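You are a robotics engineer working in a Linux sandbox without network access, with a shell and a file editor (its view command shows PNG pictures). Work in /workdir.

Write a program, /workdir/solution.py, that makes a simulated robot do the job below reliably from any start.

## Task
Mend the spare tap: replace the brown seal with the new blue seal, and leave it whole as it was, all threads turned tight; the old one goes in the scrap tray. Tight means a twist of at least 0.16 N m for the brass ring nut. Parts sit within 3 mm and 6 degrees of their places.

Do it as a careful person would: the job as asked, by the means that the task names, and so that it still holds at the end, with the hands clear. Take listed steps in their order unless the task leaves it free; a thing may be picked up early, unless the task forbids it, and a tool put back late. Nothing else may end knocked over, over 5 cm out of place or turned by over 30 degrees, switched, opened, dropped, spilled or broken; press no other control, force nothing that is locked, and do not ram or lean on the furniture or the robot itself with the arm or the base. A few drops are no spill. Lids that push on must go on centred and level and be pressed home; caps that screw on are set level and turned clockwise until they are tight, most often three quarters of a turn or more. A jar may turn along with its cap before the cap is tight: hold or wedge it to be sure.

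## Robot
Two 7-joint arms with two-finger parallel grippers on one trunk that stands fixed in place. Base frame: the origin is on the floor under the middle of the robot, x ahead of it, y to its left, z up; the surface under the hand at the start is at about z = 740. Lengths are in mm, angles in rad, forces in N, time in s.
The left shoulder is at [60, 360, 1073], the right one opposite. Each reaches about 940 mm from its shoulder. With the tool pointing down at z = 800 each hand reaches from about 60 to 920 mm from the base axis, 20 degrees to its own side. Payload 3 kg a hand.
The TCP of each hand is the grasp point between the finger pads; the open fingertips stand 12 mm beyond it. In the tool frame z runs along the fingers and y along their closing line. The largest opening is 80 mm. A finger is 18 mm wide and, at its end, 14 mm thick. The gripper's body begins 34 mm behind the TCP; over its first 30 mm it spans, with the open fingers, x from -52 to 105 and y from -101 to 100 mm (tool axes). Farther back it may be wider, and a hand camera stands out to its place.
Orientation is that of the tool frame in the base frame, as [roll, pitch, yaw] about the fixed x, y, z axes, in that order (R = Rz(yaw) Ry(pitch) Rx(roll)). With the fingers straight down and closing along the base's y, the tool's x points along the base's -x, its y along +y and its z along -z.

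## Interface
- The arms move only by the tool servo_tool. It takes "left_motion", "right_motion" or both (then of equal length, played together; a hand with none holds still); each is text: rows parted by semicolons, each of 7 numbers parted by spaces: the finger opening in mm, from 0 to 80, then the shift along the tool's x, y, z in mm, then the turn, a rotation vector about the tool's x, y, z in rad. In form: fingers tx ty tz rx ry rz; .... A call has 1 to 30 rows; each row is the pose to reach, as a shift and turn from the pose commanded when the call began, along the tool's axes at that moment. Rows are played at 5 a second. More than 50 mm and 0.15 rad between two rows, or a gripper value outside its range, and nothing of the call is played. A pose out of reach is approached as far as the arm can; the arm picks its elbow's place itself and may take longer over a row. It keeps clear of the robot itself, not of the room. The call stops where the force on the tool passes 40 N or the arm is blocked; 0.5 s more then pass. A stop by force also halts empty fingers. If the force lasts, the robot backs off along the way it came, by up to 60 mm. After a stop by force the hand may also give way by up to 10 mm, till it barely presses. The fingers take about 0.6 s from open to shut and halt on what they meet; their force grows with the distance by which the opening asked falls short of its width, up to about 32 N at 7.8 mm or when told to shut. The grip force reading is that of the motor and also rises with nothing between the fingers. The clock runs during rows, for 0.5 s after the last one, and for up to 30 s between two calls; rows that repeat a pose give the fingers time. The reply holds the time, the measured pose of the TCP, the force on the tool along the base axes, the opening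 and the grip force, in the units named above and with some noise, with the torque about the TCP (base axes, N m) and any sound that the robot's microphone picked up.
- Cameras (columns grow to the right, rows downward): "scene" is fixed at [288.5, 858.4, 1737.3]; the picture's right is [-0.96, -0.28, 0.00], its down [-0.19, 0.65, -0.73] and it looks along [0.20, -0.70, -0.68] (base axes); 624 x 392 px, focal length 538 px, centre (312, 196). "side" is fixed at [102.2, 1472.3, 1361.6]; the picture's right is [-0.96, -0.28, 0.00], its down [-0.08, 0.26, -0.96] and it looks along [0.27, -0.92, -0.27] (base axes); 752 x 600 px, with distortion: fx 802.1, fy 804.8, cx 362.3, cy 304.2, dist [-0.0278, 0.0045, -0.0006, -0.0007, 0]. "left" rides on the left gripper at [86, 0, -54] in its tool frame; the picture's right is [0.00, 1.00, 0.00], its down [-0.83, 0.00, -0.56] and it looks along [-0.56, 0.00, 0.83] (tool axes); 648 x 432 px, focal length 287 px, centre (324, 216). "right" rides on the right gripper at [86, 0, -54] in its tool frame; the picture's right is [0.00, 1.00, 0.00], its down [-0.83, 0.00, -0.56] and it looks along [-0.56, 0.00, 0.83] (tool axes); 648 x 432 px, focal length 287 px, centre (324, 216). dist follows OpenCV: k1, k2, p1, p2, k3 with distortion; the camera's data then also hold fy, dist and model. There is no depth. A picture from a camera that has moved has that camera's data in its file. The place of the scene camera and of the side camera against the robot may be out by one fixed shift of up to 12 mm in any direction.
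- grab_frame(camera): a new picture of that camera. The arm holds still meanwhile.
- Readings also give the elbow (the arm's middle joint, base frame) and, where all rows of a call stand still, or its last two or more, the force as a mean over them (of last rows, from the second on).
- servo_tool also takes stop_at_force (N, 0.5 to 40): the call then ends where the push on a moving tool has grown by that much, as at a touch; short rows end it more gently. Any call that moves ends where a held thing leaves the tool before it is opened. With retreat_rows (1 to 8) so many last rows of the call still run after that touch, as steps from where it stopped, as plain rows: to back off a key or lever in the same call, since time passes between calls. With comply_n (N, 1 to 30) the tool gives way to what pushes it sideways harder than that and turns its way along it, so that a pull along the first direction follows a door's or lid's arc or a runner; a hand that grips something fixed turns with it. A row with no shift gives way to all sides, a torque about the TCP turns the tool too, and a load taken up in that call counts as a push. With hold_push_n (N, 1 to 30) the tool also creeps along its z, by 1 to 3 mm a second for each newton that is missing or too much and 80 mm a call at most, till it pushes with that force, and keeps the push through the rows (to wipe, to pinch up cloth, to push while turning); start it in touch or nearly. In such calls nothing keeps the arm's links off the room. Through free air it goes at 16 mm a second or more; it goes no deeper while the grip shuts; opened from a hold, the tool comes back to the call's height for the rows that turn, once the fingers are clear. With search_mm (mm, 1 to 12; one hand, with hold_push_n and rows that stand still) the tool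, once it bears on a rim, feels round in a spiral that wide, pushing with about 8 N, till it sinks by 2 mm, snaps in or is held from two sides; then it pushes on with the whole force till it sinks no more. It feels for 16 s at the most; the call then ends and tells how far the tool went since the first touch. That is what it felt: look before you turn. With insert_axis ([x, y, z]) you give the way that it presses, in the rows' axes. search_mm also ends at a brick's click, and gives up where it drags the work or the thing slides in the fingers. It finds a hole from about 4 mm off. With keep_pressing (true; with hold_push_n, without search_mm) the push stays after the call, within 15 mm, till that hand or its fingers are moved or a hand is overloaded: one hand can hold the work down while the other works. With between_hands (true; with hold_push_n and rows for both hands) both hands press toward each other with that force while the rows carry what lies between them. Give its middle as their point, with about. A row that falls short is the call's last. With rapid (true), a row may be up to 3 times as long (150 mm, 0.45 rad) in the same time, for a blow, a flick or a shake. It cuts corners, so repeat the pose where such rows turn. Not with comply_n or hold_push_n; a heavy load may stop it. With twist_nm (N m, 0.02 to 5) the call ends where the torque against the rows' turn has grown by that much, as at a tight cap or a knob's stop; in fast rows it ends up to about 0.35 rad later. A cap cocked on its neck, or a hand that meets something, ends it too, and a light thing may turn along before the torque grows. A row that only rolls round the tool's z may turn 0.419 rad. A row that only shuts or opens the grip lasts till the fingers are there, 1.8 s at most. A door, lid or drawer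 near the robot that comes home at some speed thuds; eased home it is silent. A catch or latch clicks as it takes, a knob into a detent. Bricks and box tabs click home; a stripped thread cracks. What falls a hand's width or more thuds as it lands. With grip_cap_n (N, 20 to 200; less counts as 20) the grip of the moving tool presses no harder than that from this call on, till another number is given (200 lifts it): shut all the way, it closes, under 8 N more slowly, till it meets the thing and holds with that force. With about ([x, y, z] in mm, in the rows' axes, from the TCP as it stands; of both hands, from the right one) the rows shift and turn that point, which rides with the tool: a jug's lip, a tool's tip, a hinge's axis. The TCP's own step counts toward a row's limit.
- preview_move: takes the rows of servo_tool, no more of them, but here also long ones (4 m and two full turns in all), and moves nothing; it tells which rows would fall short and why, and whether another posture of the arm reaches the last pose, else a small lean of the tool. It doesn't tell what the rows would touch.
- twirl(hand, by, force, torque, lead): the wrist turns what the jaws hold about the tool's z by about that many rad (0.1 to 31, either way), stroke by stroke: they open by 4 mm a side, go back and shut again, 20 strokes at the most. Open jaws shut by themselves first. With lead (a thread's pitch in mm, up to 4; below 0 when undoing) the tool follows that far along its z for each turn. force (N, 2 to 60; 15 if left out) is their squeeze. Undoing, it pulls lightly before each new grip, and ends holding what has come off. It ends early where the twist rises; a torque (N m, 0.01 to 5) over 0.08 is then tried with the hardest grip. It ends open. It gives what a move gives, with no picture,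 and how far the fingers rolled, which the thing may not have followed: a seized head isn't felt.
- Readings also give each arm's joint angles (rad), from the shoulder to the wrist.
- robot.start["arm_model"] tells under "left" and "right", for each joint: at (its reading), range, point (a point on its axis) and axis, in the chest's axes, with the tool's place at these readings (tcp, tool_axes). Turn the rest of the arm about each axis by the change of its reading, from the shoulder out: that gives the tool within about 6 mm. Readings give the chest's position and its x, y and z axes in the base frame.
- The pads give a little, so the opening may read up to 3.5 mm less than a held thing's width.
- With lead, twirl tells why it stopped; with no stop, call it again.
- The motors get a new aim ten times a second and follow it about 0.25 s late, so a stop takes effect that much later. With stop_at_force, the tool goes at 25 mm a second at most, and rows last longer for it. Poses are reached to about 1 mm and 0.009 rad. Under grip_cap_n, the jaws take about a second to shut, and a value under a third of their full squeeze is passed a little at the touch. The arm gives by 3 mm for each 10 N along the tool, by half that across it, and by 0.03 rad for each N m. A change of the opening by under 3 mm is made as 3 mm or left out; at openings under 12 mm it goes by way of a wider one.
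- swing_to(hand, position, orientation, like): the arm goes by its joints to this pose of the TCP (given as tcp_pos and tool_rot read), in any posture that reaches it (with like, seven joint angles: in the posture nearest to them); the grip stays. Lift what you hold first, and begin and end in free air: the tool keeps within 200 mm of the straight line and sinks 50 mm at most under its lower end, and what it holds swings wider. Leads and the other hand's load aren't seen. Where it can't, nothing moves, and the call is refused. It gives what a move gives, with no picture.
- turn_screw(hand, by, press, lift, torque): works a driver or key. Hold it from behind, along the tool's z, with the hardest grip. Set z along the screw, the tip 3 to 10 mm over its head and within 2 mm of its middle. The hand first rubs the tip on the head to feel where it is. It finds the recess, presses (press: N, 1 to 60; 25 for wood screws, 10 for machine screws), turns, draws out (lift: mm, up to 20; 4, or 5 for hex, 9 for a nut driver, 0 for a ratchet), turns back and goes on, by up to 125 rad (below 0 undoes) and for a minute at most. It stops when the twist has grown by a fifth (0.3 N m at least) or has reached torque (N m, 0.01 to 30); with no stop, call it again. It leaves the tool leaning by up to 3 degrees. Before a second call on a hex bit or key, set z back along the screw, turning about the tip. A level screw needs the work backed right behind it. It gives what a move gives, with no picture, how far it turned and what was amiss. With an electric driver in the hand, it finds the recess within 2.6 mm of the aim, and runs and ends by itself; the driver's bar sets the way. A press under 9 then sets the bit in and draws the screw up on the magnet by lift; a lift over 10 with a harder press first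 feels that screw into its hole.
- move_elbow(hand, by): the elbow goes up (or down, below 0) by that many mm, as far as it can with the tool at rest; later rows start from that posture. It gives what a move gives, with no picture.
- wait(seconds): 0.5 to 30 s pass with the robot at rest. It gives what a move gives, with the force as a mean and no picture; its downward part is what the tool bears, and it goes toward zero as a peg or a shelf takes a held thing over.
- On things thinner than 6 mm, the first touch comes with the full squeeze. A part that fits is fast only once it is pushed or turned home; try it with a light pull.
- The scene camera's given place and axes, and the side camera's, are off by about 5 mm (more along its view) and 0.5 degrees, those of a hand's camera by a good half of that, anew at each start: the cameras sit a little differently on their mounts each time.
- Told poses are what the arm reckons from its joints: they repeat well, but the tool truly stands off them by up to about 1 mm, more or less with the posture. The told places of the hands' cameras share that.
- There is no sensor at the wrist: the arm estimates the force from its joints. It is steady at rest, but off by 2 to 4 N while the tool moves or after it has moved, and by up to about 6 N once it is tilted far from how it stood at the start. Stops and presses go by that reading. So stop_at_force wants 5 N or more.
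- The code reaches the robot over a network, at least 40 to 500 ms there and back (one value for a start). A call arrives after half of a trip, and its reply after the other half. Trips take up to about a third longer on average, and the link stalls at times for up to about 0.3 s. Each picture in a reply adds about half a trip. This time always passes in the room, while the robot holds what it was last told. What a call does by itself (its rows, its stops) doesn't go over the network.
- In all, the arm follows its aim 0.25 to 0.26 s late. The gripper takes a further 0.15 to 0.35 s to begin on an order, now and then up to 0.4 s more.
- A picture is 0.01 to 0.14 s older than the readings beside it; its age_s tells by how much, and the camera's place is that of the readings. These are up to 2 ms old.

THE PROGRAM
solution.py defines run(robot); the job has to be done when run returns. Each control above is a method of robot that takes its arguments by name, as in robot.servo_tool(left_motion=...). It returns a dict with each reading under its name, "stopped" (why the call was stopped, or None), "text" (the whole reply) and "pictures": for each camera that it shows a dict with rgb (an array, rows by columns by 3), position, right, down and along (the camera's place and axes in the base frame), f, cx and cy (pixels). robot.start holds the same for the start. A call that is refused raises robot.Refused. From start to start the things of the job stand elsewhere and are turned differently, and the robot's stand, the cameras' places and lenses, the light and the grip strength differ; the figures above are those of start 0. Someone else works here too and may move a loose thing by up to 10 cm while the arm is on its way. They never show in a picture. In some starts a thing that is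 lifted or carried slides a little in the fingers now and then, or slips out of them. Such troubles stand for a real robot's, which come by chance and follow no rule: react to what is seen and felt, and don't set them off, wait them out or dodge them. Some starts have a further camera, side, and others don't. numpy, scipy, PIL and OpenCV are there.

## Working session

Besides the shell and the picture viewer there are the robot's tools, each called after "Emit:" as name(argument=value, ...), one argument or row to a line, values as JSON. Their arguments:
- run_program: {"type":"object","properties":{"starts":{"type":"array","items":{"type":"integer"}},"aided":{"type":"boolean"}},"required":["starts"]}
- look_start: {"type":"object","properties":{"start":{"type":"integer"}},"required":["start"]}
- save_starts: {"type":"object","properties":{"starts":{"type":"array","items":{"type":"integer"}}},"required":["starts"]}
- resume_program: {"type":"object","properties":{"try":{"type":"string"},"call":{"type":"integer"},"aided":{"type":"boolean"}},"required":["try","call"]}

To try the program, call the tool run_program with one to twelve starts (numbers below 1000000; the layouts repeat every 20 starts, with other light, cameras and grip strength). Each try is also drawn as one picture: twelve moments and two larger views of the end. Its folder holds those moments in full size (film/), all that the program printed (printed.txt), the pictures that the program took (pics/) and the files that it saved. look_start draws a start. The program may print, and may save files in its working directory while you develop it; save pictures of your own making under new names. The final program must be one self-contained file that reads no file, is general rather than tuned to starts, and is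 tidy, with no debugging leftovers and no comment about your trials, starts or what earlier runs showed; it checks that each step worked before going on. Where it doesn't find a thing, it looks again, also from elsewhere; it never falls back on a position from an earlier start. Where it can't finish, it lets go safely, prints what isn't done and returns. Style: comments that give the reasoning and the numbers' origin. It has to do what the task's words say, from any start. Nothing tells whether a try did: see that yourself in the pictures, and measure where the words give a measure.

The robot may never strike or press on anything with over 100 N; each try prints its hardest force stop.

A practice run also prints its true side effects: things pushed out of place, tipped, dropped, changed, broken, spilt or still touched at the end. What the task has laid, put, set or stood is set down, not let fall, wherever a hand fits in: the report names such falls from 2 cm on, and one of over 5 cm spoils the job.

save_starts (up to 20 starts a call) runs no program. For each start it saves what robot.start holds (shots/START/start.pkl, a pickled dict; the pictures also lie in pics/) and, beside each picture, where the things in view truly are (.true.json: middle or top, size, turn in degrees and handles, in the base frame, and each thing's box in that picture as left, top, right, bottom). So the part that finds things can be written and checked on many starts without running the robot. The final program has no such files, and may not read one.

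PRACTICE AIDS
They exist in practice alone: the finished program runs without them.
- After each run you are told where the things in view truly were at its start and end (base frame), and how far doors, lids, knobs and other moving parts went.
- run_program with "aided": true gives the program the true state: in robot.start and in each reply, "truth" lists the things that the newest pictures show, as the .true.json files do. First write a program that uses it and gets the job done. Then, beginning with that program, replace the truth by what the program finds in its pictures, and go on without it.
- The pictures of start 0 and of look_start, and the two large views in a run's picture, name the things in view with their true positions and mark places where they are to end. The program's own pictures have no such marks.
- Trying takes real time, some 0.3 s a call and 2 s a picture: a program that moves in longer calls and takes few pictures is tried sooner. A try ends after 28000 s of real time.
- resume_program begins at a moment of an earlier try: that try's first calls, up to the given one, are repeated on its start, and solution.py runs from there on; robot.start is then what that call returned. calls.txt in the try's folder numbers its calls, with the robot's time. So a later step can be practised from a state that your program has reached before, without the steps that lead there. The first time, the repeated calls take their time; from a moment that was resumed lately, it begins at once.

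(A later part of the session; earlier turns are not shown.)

```bash
cd /workdir && cat src/d_hand.py
```

```text
# --------------------------------------------------------------------------
# Motion: absolute moves on top of servo_tool's relative rows.
# --------------------------------------------------------------------------

FINGERS_DOWN = np.diag([-1.0, 1.0, -1.0])
CAMERA = np.array([86.2, 0.0, -54.0])           # in the tool frame, from the task
CAMERA_LOOKS = np.array([-0.562, 0.0, 0.827])
AT_TCP = np.zeros(3)
MID_YAW = 72                                    # the right wrist turns from about -110 to 255
REACH = 780                                     # from above the shoulder, with the fingers down


def attitude(yaw, roll, tilt):
    """Tool axes. The fingers close along the heading yaw + 90 and the camera stands toward
    yaw + 180; a positive tilt raises the camera and points the fingers that way."""
    return Rotation.from_euler('ZXY', [yaw, roll, tilt], degrees=True).as_matrix() @ FINGERS_DOWN


class Hand:
    """One arm. aim and angles (yaw, roll, tilt) track the pose that it was last told."""

    def __init__(self, robot, side):
        self.robot, self.side, self.reply = robot, side, robot.start
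        self.shoulder = np.array([60.0, 360.0 if side == 'left' else -360.0, 0.0])
        self.opening = min(self.gap, 80.0)
        self.load = None                # (part, its pose in the tool frame)
        self.snaps = 0
        self.shifts, self.mount = [], np.zeros(6)
        self.adopt()

    def reading(self, name):
        return np.array(self.reply[f'{self.side}_{name}'], float)

    @property
    def at(self):
        return self.reading('tcp_pos')

    @property
    def axes(self):
        return Rotation.from_euler('xyz', self.reading('tool_rot')).as_matrix()

    @property
    def gap(self):
        return float(self.reading('finger_gap'))

    @property
    def shift(self):
        return np.median(self.shifts, axis=0)

    @property
    def held(self):
        """Where the part in the fingers is now."""
        pose = self.load[1]
        return Pose(self.at + self.axes @ pose.base, self.axes @ pose.frame, pose.score)

    def hold(self, part, pose):
        """Note a part's pose in the fingers; they centre it along their closing line."""
        base = self.axes.T @ (pose.base - self.at)
        if part is not SPOUT:
            base[1] = 0
        self.load = part, Pose(base, self.axes.T @ pose.frame, pose.score)

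    def measured_angles(self):
        """The yaw is counted on past 180, as the last joint (0.45 rad at yaw 0) has turned."""
        angles = Rotation.from_matrix(self.axes @ FINGERS_DOWN).as_euler('ZXY', degrees=True)
        angles[0] = nearest_turn(angles[0], np.degrees(0.45 - self.reading('joint angles')[6]))
        return angles

    def adopt(self):
        """After a stop, or a call that moves by itself, the arm is told to stay where it is."""
        self.aim, self.angles = self.at, self.measured_angles()

    def call(self, tool, **arguments):
        self.reply = getattr(self.robot, tool)(**arguments)
        self.snaps += any('snap' in line for line in self.reply['text'].splitlines()
                          if line.startswith('heard'))
        stopped = self.reply['stopped']
        if self.load and self.opening == 0 and ('left the tool' in (stopped or '') or self.gap < 10):
            self.adopt()
            name, self.load = self.load[0].name, None
            raise Trouble(f'the {name} slipped out of the fingers')
        return stopped

    def play(self, rows, **options):
        text = '; '.join(' '.join(f'{value:.4f}' for value in (self.opening, *row)) for row in rows)
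        return self.call('servo_tool', **{f'{self.side}_motion': text}, **options)

    def go(self, target=None, yaw=None, roll=None, tilt=None, point=AT_TCP, step=35, turn=7.5,
           rest=0, **options):
        """Take a point of the tool straight to a target; False if the move was stopped.

        step and turn are per row, within the limits of 50 mm and 0.15 rad. A call has at most
        22 rows of motion, which keeps its rotation vectors under half a turn.
        """
        def aimed():
            return self.aim + attitude(*self.angles) @ point

        target = aimed() if target is None else target
        goal = np.array([old if new is None else new
                         for old, new in zip(self.angles, (yaw, roll, tilt))])
        while True:
            axes, way, swing = attitude(*self.angles), target - aimed(), goal - self.angles
            count = int(np.ceil(max(np.linalg.norm(way) / step, np.linalg.norm(swing) / turn, 1)))
            shares = np.arange(1, min(count, 22) + 1) / count
            angles = [self.angles + swing * share for share in shares]
            places = [aimed() + way * share - attitude(*each) @ point
                      for share, each in zip(shares, angles)]
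            rows = [[*axes.T @ (place - self.aim),
                     *Rotation.from_matrix(axes.T @ attitude(*each)).as_rotvec()]
                    for place, each in zip(places, angles)]
            if self.play(rows + rows[-1:] * rest, **options):
                if 'stop_at_force' in options and np.linalg.norm(swing) < 1 < np.linalg.norm(way):
                    self.aim = self.aim + unit(way) * ((self.at - self.aim) @ unit(way))
                else:
                    self.adopt()
                return False
            self.aim, self.angles = places[-1], angles[-1]
            if count <= 22:
                return True

    def trim(self):
        """In free air the arm stands within 0.6 of its aim; beyond that the tracking drifted."""
        error = self.at - self.aim
        self.aim = self.aim + error * max(0, 1 - 0.6 / max(np.linalg.norm(error), 1e-6))
        error = self.measured_angles() - self.angles
        self.angles = self.angles + error - np.clip(error, -0.3, 0.3)

    def travel(self, target=None, yaw=None, roll=None, tilt=None, **options):
        """A move through free air, which has to arrive."""
        self.trim()
        if not self.go(target, yaw, roll, tilt, **options):
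            raise Trouble(f'the {self.side} hand met something on its way')
        if (np.linalg.norm(self.at - self.aim) > 6
                or np.abs(self.measured_angles() - self.angles).max() > 4):
            self.adopt()
            raise Trouble(f'the {self.side} hand cannot reach its goal')

    def rise(self, z):
        if self.aim[2] < z:
            self.go(at_height(self.aim, z), step=20)

    def feel(self, z, enough=None, force=6, step=3):
        """Go up or down toward z until a touch, and tell the height reached.

        The force estimate jumps by a few N in motion, so a touch short of `enough` only
        counts once it has been felt twice in the same place.
        """
        enough, way = z if enough is None else enough, np.sign(z - self.aim[2])
        for _ in range(6):
            before = self.at[2]
            if (self.go(at_height(self.aim, z), step=step, stop_at_force=force)
                    or way * (self.at[2] - enough) >= 0 or abs(self.at[2] - before) < 1.5):
                break
        return self.at[2]

    def search(self, push):
        """Let the arm feel round for the hole that the held part has just missed."""
        self.play([np.zeros(6)] * 5, hold_push_n=push, search_mm=4)
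        self.adopt()

    def fingers(self, opening):
        """Open (letting go) or shut the fingers, and tell the gap."""
        self.opening = opening
        if opening:
            self.load = None
        self.go(rest=2)
        return self.gap

    def view(self):
        """A picture. The told camera place and the TCP readings differ by a fixed shift."""
        picture = self.robot.grab_frame(camera=self.side)['pictures'][self.side]
        self.shifts.append(np.array(picture['position']) - self.at - self.axes @ CAMERA)
        return View(picture, self.shift, self.mount)

    def look_at(self, target, distance, yaw, tilt=0):
        self.travel(target, yaw, 0, tilt, point=CAMERA + distance * CAMERA_LOOKS, turn=6, step=25)
        return self.view()

    def look_down(self, place, yaw):
        """A wide view from 250 over the table, as near to a place as is easy to reach."""
        way = (place - self.shoulder) * FLAT
        way *= min(1, (REACH - 80) / np.linalg.norm(way))
        self.rise(CLEAR)
        self.travel(at_height(self.shoulder + way, TABLE + 250), yaw, 0, 22)
        return self.view()

    def check_load(self):
        """See whether the held part has slid: a few mm, or a few degrees about the pads."""
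        part = self.load[0]
        if self.gap > part.width - 5:           # a squashed seal is no circle
            spread = (4, 1.5, 6, 2, 8, 8 if part.shape.rods else 0)
            # The spout turns in the pads at a light touch, but it fills the picture.
            trust = 0 if part is SPOUT else 1.5
            self.hold(part, confirm(self.view(), part.shape, self.held, spread,
                                    level(self.angles[0]), trust))

    def carry(self, target, heading=None, bias=0, **options):
        """Take the held part's underside to a target, upright but for a bias in tilt."""
        yaw, roll, tilt = self.righting(heading)
        self.travel(target, yaw, roll, tilt + bias, point=self.load[1].base, **options)

    def lower(self, z, enough=None, force=6):
        """Feel the held part's underside down toward z, and tell the height that it reached."""
        depth = self.at[2] - self.held.base[2]
        return self.feel(z + depth, (z if enough is None else enough) + depth, force) - depth

    def righting(self, heading=None):
        """The yaw, roll and tilt that set the held part upright, and toward a heading if given."""
        pose = self.load[1]
        x, y, z = FINGERS_DOWN @ pose.axis
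        roll, tilt = np.degrees([np.arctan2(y, np.hypot(x, z)), np.arctan2(-x, z)])
        if heading is None:
            return self.angles[0], roll, tilt
        yaw = heading - heading_of(attitude(0, roll, tilt) @ pose.frame[:, 0])
        return nearest_turn(yaw, MID_YAW), roll, tilt
```

```bash
cd /workdir && cat src/e_job.py
```

```text
# --------------------------------------------------------------------------
# The job.
# --------------------------------------------------------------------------

ATTEMPTS = 5
LEFT_REST = np.array([480.0, 380.0, 1080.0])
LOOKOUTS = [(620, -130), (620, 60), (600, -330), (450, -100)]    # at 1100, they cover the bench
# Parts are laid out in rows before the tap and to its right, far end first: the handle comes off
# first, and its lever needs the room. 75 between them lets the open fingers in.
PARKING = [(x, y) for x in (-150, -240) for y in (-320, -245, -170, -95)]
PARKING_YAW = 90
PEG_HEADING = 200           # on the peg the spout points away from the tap and the leaflet
SEAL_TILT = 60              # leaning so, the hand passes the stem and reaches the foot of the post


class Job:
    def __init__(self, robot):
        self.left, self.right = Hand(robot, 'left'), Hand(robot, 'right')
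        self.tap = self.peg = None          # the post's axis at z = 0; the pose of the peg's plate
        self.home = {}                      # by name: each part's pose on the finished tap
        self.where = {}                     # by name: where each part is, or was last
        self.lost = {NEW_SEAL.name}         # the parts that have to be looked for
        self.spots = []                     # free places on the table

    # ---- Looking round ----

    def survey(self):
        """Find the tap, calibrate the right camera on its handle, and find room for the parts."""
        self.left.travel(LEFT_REST, 0, 0, 20)
        hand = self.right
        hand.opening = 70
        for place in LOOKOUTS:
            hand.rise(CLEAR)
            hand.travel(np.array([*place, 1100.0]), 0, 0, 20)
            views = [hand.view()]
            handle = find_handle(views[0], HANDLE.seat)
            if handle:
                break
        else:
            raise Trouble('the tap is not to be seen')
        dot = handle.base + HANDLE.face[1] * UP
        views += [hand.look_at(dot, distance, yaw) for yaw, distance in ((0, 200), (0, 150), (180, 150))]
        self.tap, hand.mount = calibrate(views, hand.shift, dot)
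        lever = with_heading(views, HANDLE, Pose(at_height(self.tap, HANDLE.seat))).heading
        # Two more views, the last as near as a held part, settle the error along the line of sight.
        for height in (70, 8):
            hand.travel(at_height(self.tap, dot[2] + height), nearest_turn(lever + 180, MID_YAW))
            views.append(hand.view())
        self.tap, hand.mount = calibrate(views, hand.shift, dot)
        for part in (HANDLE, DOME, NUT, SLIP_RING, SPOUT, OLD_SEAL):
            pose = Pose(at_height(self.tap, part.seat))
            self.home[part.name] = with_heading(views[:4], part, pose) if part.shape.rods else pose
        self.where = {**self.home, NEW_SEAL.name: Pose(at_height(self.tap - [150, -50, 0], RAILS))}
        self.home[NEW_SEAL.name] = self.home[OLD_SEAL.name]

        spots = [at_height(self.tap + [x, y, 0], TABLE) for x, y in PARKING]
        views.append(hand.look_down(np.mean(spots, axis=0), 0))
        self.spots = sorted(spots, key=lambda spot: clutter(views[-1], spot) > 0.03)
        self.find_peg([views[0], views[1], views[-1]])

    def find_peg(self, views):
        """The peg stands beside the block, in line with it. It is wood on wood, so it is found by
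        its plate, and then measured from close by and from three sides."""
        hand, bench = self.right, self.home[HANDLE.name].frame
        guess = Pose(at_height(self.tap + bench @ [180, 80, 0], TABLE), bench)
        for reach in (50, 150):
            rough = fit(views, PEG, guess, (reach, reach, 0, 0, 0, 8))
            hand.opening = 78
            views = [hand.look_at(at_height(rough.base, PEG_TOP), 190, yaw) for yaw in (0, 90, 180)]
            self.peg = fit(views, PEG, rough, (6, 6, 0, 0, 0, 4))
            if self.peg.score > 0.2:
                return
        raise Trouble('the peg for the spout is not to be seen')

    def on_tap(self, pose):
        return apart(pose.base, self.tap) < 20

    def look_for(self, part):
        """Find a part anew: on the post or the peg if it was last near them, else on the bench."""
        hand, near = self.right, self.where[part.name].base
        self.clear_away(self.left)
        hand.opening = 78
        posts = [(at_height(self.tap, part.seat), STEM_TOP)] if apart(near, self.tap) < 80 else []
        if part is SPOUT:
            posts = sorted([(at_height(self.tap, part.seat), STEM_TOP),
                            (at_height(self.peg.base, PEG_PLATE), PEG_TOP)],
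                           key=lambda post: apart(post[0], near))
        for foot, top in posts:
            hand.rise(CLEAR)
            views = [hand.look_at(at_height(foot, top - 20), 170 + STEM_TOP - top, yaw, 10)
                     for yaw in (0, 120)]
            pose = find_on_post(views, part, foot, top)
            if pose:
                return pose
        offsets = [(0, 0), (-130, 0), (0, -150), (0, 150), (-130, -150), (-130, 150), (90, 0)]
        for count, (x, y) in enumerate(offsets if part is not SPOUT else []):
            place = near + [x, y, 0]
            view = hand.look_down(place, 90 * (count % 3))
            pose = find_flat(view, part, place, 250 if part in (HANDLE, NEW_SEAL) else 120)
            if pose and not self.is_other_part(part, pose):
                return pose
        raise Trouble(f'the {part.name} is not to be seen')

    def is_other_part(self, part, pose):
        return any(apart(pose.base, other.base) < 20 for name, other in self.where.items()
                   if name != part.name and name not in self.lost) or self.on_tap(pose)

    def obstacles(self, part):
        """What a hand has to miss on its way down, as upright discs: x, y, top and radius."""
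        bench = self.home[HANDLE.name].frame
        edge = [(x, y) for x in np.linspace(-73, 73, 13) for y in np.linspace(-50, 50, 9)]
        discs = [(*at_height(self.tap + bench @ [x, y, 0], BLOCK_TOP), 2) for x, y in edge]
        discs += [(*at_height(self.tap, STEM_TOP), 29), (*at_height(self.peg.base, PEG_TOP), 20)]
        for other in (HANDLE, DOME, NUT, SLIP_RING, SPOUT):
            pose = self.where[other.name]
            if other is not part and other.name not in self.lost:
                discs.append((*pose.base + other.face[1] * UP, 29))
                for start, end, _ in other.shape.rods:
                    discs += [(*pose.base + pose.frame @ point + 10 * UP, 12)
                              for point in np.linspace(start, np.multiply(end, [1.3, 1, 1]), 8)]
        return np.array(discs)

    def best_yaw(self, part, grip, preferred):
        """The yaw nearest to the preferred one that keeps the hand 12 clear of everything."""
        half = part.width / 2 + 10
        # Fingertips, knuckles, palm, the box behind it and the camera: tool x from and to,
        # half width in tool y, and height of the underside over the TCP.
        body = [(-9, 9, half + 14, -12), (-12, 12, half + 26, 8), (-31, 31, 100, 34),
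                (-52, -20, 18, 44), (20, 106, 15, 51)]
        discs = self.obstacles(part)

        def room(yaw):
            x, y, _ = ((discs[:, :3] - grip) @ attitude(yaw, 0, 0)).T
            return min(np.min(np.hypot(x - np.clip(x, back, front), np.maximum(abs(y) - side, 0))
                              - discs[:, 3], where=discs[:, 2] > grip[2] + low - 4, initial=12)
                       for back, front, side, low in body)

        return max(range(-90, 241, 15), key=lambda yaw: room(yaw) - 0.001 * abs(yaw - preferred))

    # ---- Taking and laying down ----

    def clear_away(self, hand):
        """Make room for the other hand."""
        hand.rise(CLEAR)
        if hand is self.left and apart(hand.at, LEFT_REST) > 10:
            hand.travel(LEFT_REST, 0, 0, 20)
        elif hand is self.right:
            hand.travel(at_height(self.tap + [-130, -280, 0], CLEAR + 35), 30, 0, 0)

    def fetch(self, part, hand=None):
        """Get a part into the hand and up to the travelling height, from wherever it is."""
        if part.name in self.lost:
            self.where[part.name] = self.look_for(part)
        pose = self.where[part.name]
        hand = hand or self.right
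        if part is SPOUT:
            self.lift_spout(pose)
        elif self.on_tap(pose):
            self.draw_off(part, pose)
        elif hand is self.right and apart(pose.base, hand.shoulder) > REACH:
            self.pick_up(self.left, part, pose)
            self.set_down(self.left)
            self.clear_away(self.left)
            self.pick_up(hand, part, self.where[part.name])
        else:
            self.pick_up(hand, part, pose)

    def grasp(self, hand, part, pose, z):
        """Go down to z with open fingers, shut them, and check by their gap what they hold."""
        self.lost.add(part.name)
        if hand.feel(z, force=8) > z + 3:
            raise Trouble(f'the fingers met something on their way to the {part.name}')
        soft = part in (OLD_SEAL, NEW_SEAL) and not self.on_tap(pose)
        gap = hand.fingers(0)
        if abs(gap - (SQUASHED if soft else part.width)) > 3:
            hand.fingers(part.width + 20)
            raise Trouble(f'the fingers closed to {gap:.0f}, which is not the {part.name}')
        hand.hold(part, pose)

    def pick_up(self, hand, part, pose):
        """Take a part that lies flat. It may have been moved, so look again just before."""
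        self.clear_away(self.left if hand is self.right else self.right)
        self.lost.add(part.name)
        hand.opening = part.width + 20
        grip = pose.base + part.hold * UP
        yaw = (nearest_turn(pose.heading + 180, MID_YAW) if part is HANDLE
               else self.best_yaw(part, grip, PARKING_YAW))
        hand.rise(CLEAR)
        hand.travel(at_height(grip, CLEAR), yaw, 0, 0)
        hand.travel(grip + 50 * UP)
        seen = find_flat(hand.view(), part, pose.base, 14)
        if not seen:
            raise Trouble(f'the {part.name} is no longer where it was')
        if np.linalg.norm(seen.base - pose.base) > 1.5 or part is HANDLE:
            pose = seen
        grip = pose.base + part.hold * UP
        hand.travel(grip + 24 * UP)
        self.grasp(hand, part, pose, grip[2])
        hand.rise(CLEAR)

    def tap_yaw(self):
        """With this yaw the fingers close square to the spout, and so stay clear of its tube."""
        return nearest_turn(self.home[SPOUT.name].heading, MID_YAW)

    def draw_off(self, part, pose):
        """Take a part off the post with the right hand, straight from above."""
        hand = self.right
        hand.opening = part.width + 20
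        yaw = (pose.heading + 180 if part is HANDLE
               else heading_of(pose.axis) + 180 if pose.lean > 15 else self.tap_yaw())
        grip = pose.base + part.hold * UP + 4 * (pose.axis - UP)
        # Lower than this, the palm would come down on the stem.
        grip[2] = max(grip[2], STEM_TOP - 33)
        hand.rise(CLEAR)
        hand.travel(at_height(grip, CLEAR), nearest_turn(yaw, MID_YAW), 0, 0)
        hand.travel(grip + 20 * UP)
        self.grasp(hand, part, pose, grip[2])
        if part is NUT:
            self.unscrew()
        elif part in (HANDLE, DOME) and pose.base[2] < part.seat + 1 and not pose.score:
            # The fingers have centred on a part that is fast: that places the axis best of all.
            self.tap = self.tap + hand.axes[:, 1] * ((hand.at - self.tap) * FLAT @ hand.axes[:, 1]) * FLAT
        if hand.held.base[2] < STEM_TOP:
            hand.go(hand.aim + (STEM_TOP + 4 - hand.held.base[2]) * UP, step=5)
        hand.rise(CLEAR)

    def unscrew(self):
        """Turn the nut back in strokes, rising with its thread, until a light pull lifts it."""
        hand, (first, last) = self.right, (-60, 220)
        start = hand.angles[0]
        for _ in range(8):
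            hand.go(hand.aim + PITCH * (last - start) / 360 * UP, yaw=last)
            z = hand.aim[2]
            if hand.feel(z + 9, force=8) > z + 6:
                return
            hand.go(at_height(hand.aim, z))
            nut, start = hand.held, first
            hand.fingers(NUT.width + 20)
            hand.travel(at_height(self.tap, z), first, 0, 0)
            self.grasp(hand, NUT, Pose(at_height(self.tap, nut.base[2])), z)
        raise Trouble('the ring nut does not come free')

    def set_down(self, hand):
        """Set the held part on the first free spot."""
        part = hand.load[0]
        taken = [pose.base for name, pose in self.where.items() if name != part.name]
        spots = [spot for spot in self.spots if apart(np.array(taken), spot).min() > 60]
        for spot in spots if hand is self.right else sorted(spots, key=lambda spot: -spot[1]):
            hand.rise(CLEAR)
            hand.travel(at_height(spot, CLEAR), PARKING_YAW)
            hand.check_load()
            hand.carry(spot + 20 * UP)
            if hand.lower(TABLE - 8, TABLE + 3) < TABLE + 8:
                self.release(hand, Pose(at_height(hand.held.base, TABLE), level(hand.held.heading)))
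                return
        raise Trouble(f'there is no free place for the {part.name}')

    def release(self, hand, pose, opening=None):
        part = hand.load[0]
        self.where[part.name] = pose
        self.lost.discard(part.name)
        hand.fingers(opening or part.width + 20)
        hand.rise(CLEAR)

    def take_off(self, part):
        self.fetch(part)
        self.set_down(self.right)

    # ---- Putting parts back ----

    def thread_on(self, foot, top, enough, heading=None):
        """Lower the held part over a post that ends at top, until its underside is below enough.

        The holes have under 1 mm of play, about as much as the arm's own error, so a part often
        lands on the rim first; the arm's spiral search then finds the way in.
        """
        hand = self.right
        for _ in range(3):
            hand.check_load()
            hand.carry(at_height(foot, top + 6), heading)
            if apart(hand.held.base, foot) > 0.6:
                hand.adopt()
                hand.carry(at_height(foot, top + 6), heading)
            for _ in range(3):
                if hand.lower(foot[2] - 6, enough) > enough:
                    hand.check_load()
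                if hand.held.base[2] <= enough:
                    return
                before = hand.at[2]
                hand.search(8)
                if hand.held.base[2] <= enough:
                    return
                if hand.at[2] > before - 1.5:
                    break
            hand.go(hand.aim + (top + 6 - hand.held.base[2]) * UP, step=6)
        raise Trouble(f'the {hand.load[0].name} does not go on')

    def put_on(self, part):
        hand, home = self.right, self.home[part.name]
        self.fetch(part)
        snaps = hand.snaps
        heading = home.heading if part is HANDLE else None
        hand.travel(at_height(self.tap, CLEAR), nearest_turn(home.heading + 180, MID_YAW)
                    if part is HANDLE else self.tap_yaw())
        self.thread_on(at_height(self.tap, part.seat), STEM_TOP, part.seat + part.slack, heading)
        seated = home._replace(base=at_height(self.tap, part.seat))
        if part is NUT:
            self.tighten()
        elif part is not SLIP_RING:
            self.press_home(snaps)
        self.where[part.name] = seated
        hand.fingers(part.width + 20)
        hand.rise(CLEAR)
        self.inspect(part)

    def press_home(self, snaps):
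        """The dome and the handle are clips; by the task, 24 N is the most that one needs."""
        hand = self.right
        for force in (26, 32):
            hand.go(hand.aim - 20 * UP, step=1.5, stop_at_force=force)
            if hand.snaps > snaps:
                return
        raise Trouble(f'the {hand.load[0].name} did not snap home')

    def tighten(self):
        """Screw the nut down, to about twice the 0.16 N m that the task asks for."""
        hand = self.right
        hand.load = None
        for _ in range(4):
            stopped = hand.call('twirl', hand=hand.side, by=25, force=20, torque=0.3, lead=PITCH)
            hand.adopt()
            hand.opening = hand.gap
            if stopped and 'twist' in stopped:
                return
        raise Trouble('the ring nut does not get tight')

    def inspect(self, part):
        """Check by sight that a part sits in its place, within the task's 3 mm and 6 degrees."""
        hand, home = self.right, self.where[part.name]
        view = hand.view()
        seen = confirm(view, part.shape, home, (1, 1, 8, 6, 6, 8 if part.shape.rods else 0))
        turn = np.degrees(Rotation.from_matrix(seen.frame @ home.frame.T).magnitude())
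        print(f'   {part.name}: {seen.base - home.base} {turn:.1f} {seen.score:.2f}')
        self.lost.discard(part.name)

    # ---- The spout ----

    def lift_spout(self, pose):
        """Take the spout by its tube, level it so that its sleeve runs free, and draw it off."""
        hand = self.right
        hand.opening = SPOUT.width + 26
        grip = pose.base + pose.frame @ [TUBE_GRIP, 0, SPOUT.hold]
        hand.rise(CLEAR)
        hand.travel(at_height(grip, CLEAR), nearest_turn(pose.heading, MID_YAW), 0, 0)
        hand.travel(grip + 40 * UP)
        self.lost.add(SPOUT.name)
        pose = confirm(hand.view(), SPOUT.shape, pose, (1.5, 1.5, 8, 1, 5, 6), level(pose.heading), 0)
        if pose.score < SEEN:
            raise Trouble('the spout is no longer where it was')
        grip = pose.base + pose.frame @ [TUBE_GRIP, 0, SPOUT.hold]
        hand.travel(grip + 25 * UP, nearest_turn(pose.heading, hand.angles[0]))
        self.grasp(hand, SPOUT, pose, grip[2])
        hand.check_load()
        hand.go(hand.held.base + 4 * UP, tilt=hand.righting()[2], point=hand.load[1].base)
        top = POST_TOP if self.on_tap(pose) else PEG_TOP
        hand.go(hand.aim + (top + 6 - hand.held.base[2]) * UP, step=5)
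        hand.rise(CLEAR)

    def hang_spout(self, foot, top, heading, enough):
        """Lower the held spout over a post, and let go of it."""
        hand = self.right
        hand.rise(CLEAR)
        hand.carry(at_height(foot, STEM_TOP + 22), heading)
        self.thread_on(foot, top, top - 12, heading)
        # The push on the tube can cock the sleeve so that it locks; turning the tube up frees it.
        for _ in range(4):
            hand.check_load()
            if hand.held.base[2] < enough:
                break
            hand.go(tilt=hand.righting()[2] - 1.5, point=hand.load[1].base + [0, 0, -18])
            hand.lower(foot[2] - 6, enough)
        pose = Pose(at_height(foot, hand.held.base[2]), level(hand.held.heading))
        self.release(hand, pose, SPOUT.width + 26)

    def take_off_spout(self):
        self.fetch(SPOUT)
        self.park_spout()

    def park_spout(self):
        self.hang_spout(at_height(self.peg.base, PEG_PLATE), PEG_TOP, PEG_HEADING, PEG_PLATE + 5)

    def put_on_spout(self):
        self.fetch(SPOUT)
        self.hang_spout(at_height(self.tap, SPOUT.seat), POST_TOP, self.home[SPOUT.name].heading,
                        SPOUT.seat + SPOUT.slack)
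        self.where[SPOUT.name] = self.home[SPOUT.name]
        self.inspect(SPOUT)

    # ---- The seals ----

    def take_off_old_seal(self):
        """Lift the old seal off the post with the left hand.

        Down on the flange the pads reach it only with a corner. That will not hold once it leaves
        the stem, squashes and sags by 10. So it is first hung on the post's rim and taken anew.
        """
        hand, yaw = self.left, 105
        ahead = toward(yaw + 180)
        self.clear_away(self.right)
        hand.opening = 62
        hand.rise(CLEAR)
        hand.travel(at_height(self.tap - 120 * ahead, CLEAR + 55), yaw, 0, 45)
        hand.travel(at_height(self.tap - 5 * ahead, CLEAR - 15), tilt=SEAL_TILT)
        axis = self.tap
        if self.where[OLD_SEAL.name].base[2] < POST_TOP - 20:
            z = OLD_SEAL.seat + 15.5        # the fingers' corners just clear the flange
            hand.travel(at_height(axis - 5 * ahead, z + 25))
            self.grasp(hand, OLD_SEAL, self.home[OLD_SEAL.name], z)
            # The fingers have centred on the seal: that is where this arm has the axis.
            hand.adopt()
            axis = axis + hand.axes[:, 1] * ((hand.at - axis) * FLAT @ hand.axes[:, 1])
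            hand.go(at_height(hand.aim, POST_TOP + 23), step=6)
            hand.travel(at_height(axis - 13 * ahead, POST_TOP + 23), step=4)
            hand.feel(POST_TOP + 6, POST_TOP + 21, force=5, step=2)
            hand.fingers(60)
        hung = Pose(at_height(axis - 9 * ahead, POST_TOP - 2))
        self.where[OLD_SEAL.name] = hung
        hand.travel(at_height(hung.base, POST_TOP + 10), step=6)
        self.grasp(hand, OLD_SEAL, hung, POST_TOP - 5)
        hand.go(at_height(axis - 6 * ahead, POST_TOP + 10), step=4)
        hand.go(at_height(hand.aim, STEM_TOP + 22), step=4)
        hand.rise(CLEAR)

    def scrap_old_seal(self):
        hand = self.left
        self.take_off_old_seal()
        tray = self.tap + [50, 200, 0]
        for _ in range(2):
            tray = self.look_for_tray(tray)
            # The seal hung 40 degrees over, so at this tilt it lies level.
            hand.travel(tray + 110 * UP, 105, 0, SEAL_TILT - 40)
            seen = find_tray(hand.view())
            if seen is not None and apart(seen, tray) < 15:
                break
        hand.travel(tray + 40 * UP)
        hand.feel(TRAY_FLOOR, TRAY_FLOOR + 19)
        self.release(hand, Pose(tray), 56)
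        hand.view()

    def look_for_tray(self, near):
        hand = self.left
        for x, y in [(-40, 0), (-100, 100), (-100, -150), (-250, 0)]:
            tray = find_tray(hand.look_down(near + [x, y, 0], 105))
            if tray is not None:
                return tray
        raise Trouble('the scrap tray is not to be seen')

    def put_on_new_seal(self):
        """Thread the new seal on from above, then lean the hand over to take it down the post."""
        hand = self.right
        self.fetch(NEW_SEAL)
        hand.travel(at_height(self.tap, CLEAR), -90)
        hand.carry(at_height(self.tap, STEM_TOP + 4))
        # It springs round once the stem is inside it.
        hand.lower(POST_TOP + 12)
        hand.go(rest=4)
        if hand.gap < NEW_SEAL.width - 4:
            raise Trouble('the blue seal missed the stem')
        self.thread_on(at_height(self.tap, POST_TOP - 8), POST_TOP + 4, POST_TOP - 8)
        hand.lower(POST_TOP - 14)
        # The post keeps the seal level while the pads turn on it; going a little too far and
        # back takes out the drag.
        middle = hand.load[1].base + 4 * hand.load[1].axis
        for tilt in (SEAL_TILT + 8, SEAL_TILT):
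            hand.go(tilt=tilt, point=middle, turn=3)
        hand.feel(NEW_SEAL.seat + 7, NEW_SEAL.seat + 17)
        self.release(hand, self.home[NEW_SEAL.name], 60)
        hand.travel(at_height(self.tap, CLEAR), tilt=0)
        hand.view()

    # ---- The whole ----

    def let_go(self, hand):
        """After trouble: put down what the hand holds, open it and draw it back."""
        if hand.load and hand.load[0] is SPOUT:
            self.park_spout()
        elif hand.load:
            self.set_down(hand)
        if hand.opening < 20:
            hand.fingers(60)
        hand.rise(CLEAR)

    def steps(self):
        stack = (HANDLE, DOME, NUT, SLIP_RING)
        return [('find the tap', self.survey),
                *[(f'take off the {part.name}', partial(self.take_off, part)) for part in stack],
                ('take off the spout', self.take_off_spout),
                ('put the brown seal in the scrap tray', self.scrap_old_seal),
                ('put on the blue seal', self.put_on_new_seal),
                ('put on the spout', self.put_on_spout),
                *[(f'put on the {part.name}', partial(self.put_on, part)) for part in stack[::-1]]]

    def attempt(self, name, step):
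        for _ in range(ATTEMPTS):
            try:
                step()
                return True
            except Trouble as trouble:
                print(f'Trying to {name}: {trouble}.')
            for hand in (self.left, self.right):
                try:
                    self.let_go(hand)
                except Trouble as trouble:
                    print(f'Letting go: {trouble}.')
        return False


def run(robot):
    job = Job(robot)
    steps = job.steps()
    while steps and job.attempt(*steps[0]):
        steps.pop(0)
    for hand in (job.left, job.right):
        hand.rise(CLEAR + 60)
    if steps:
        print('Not done: ' + '; '.join(name for name, _ in steps) + '.')
    else:
        print('The tap is mended.')
```

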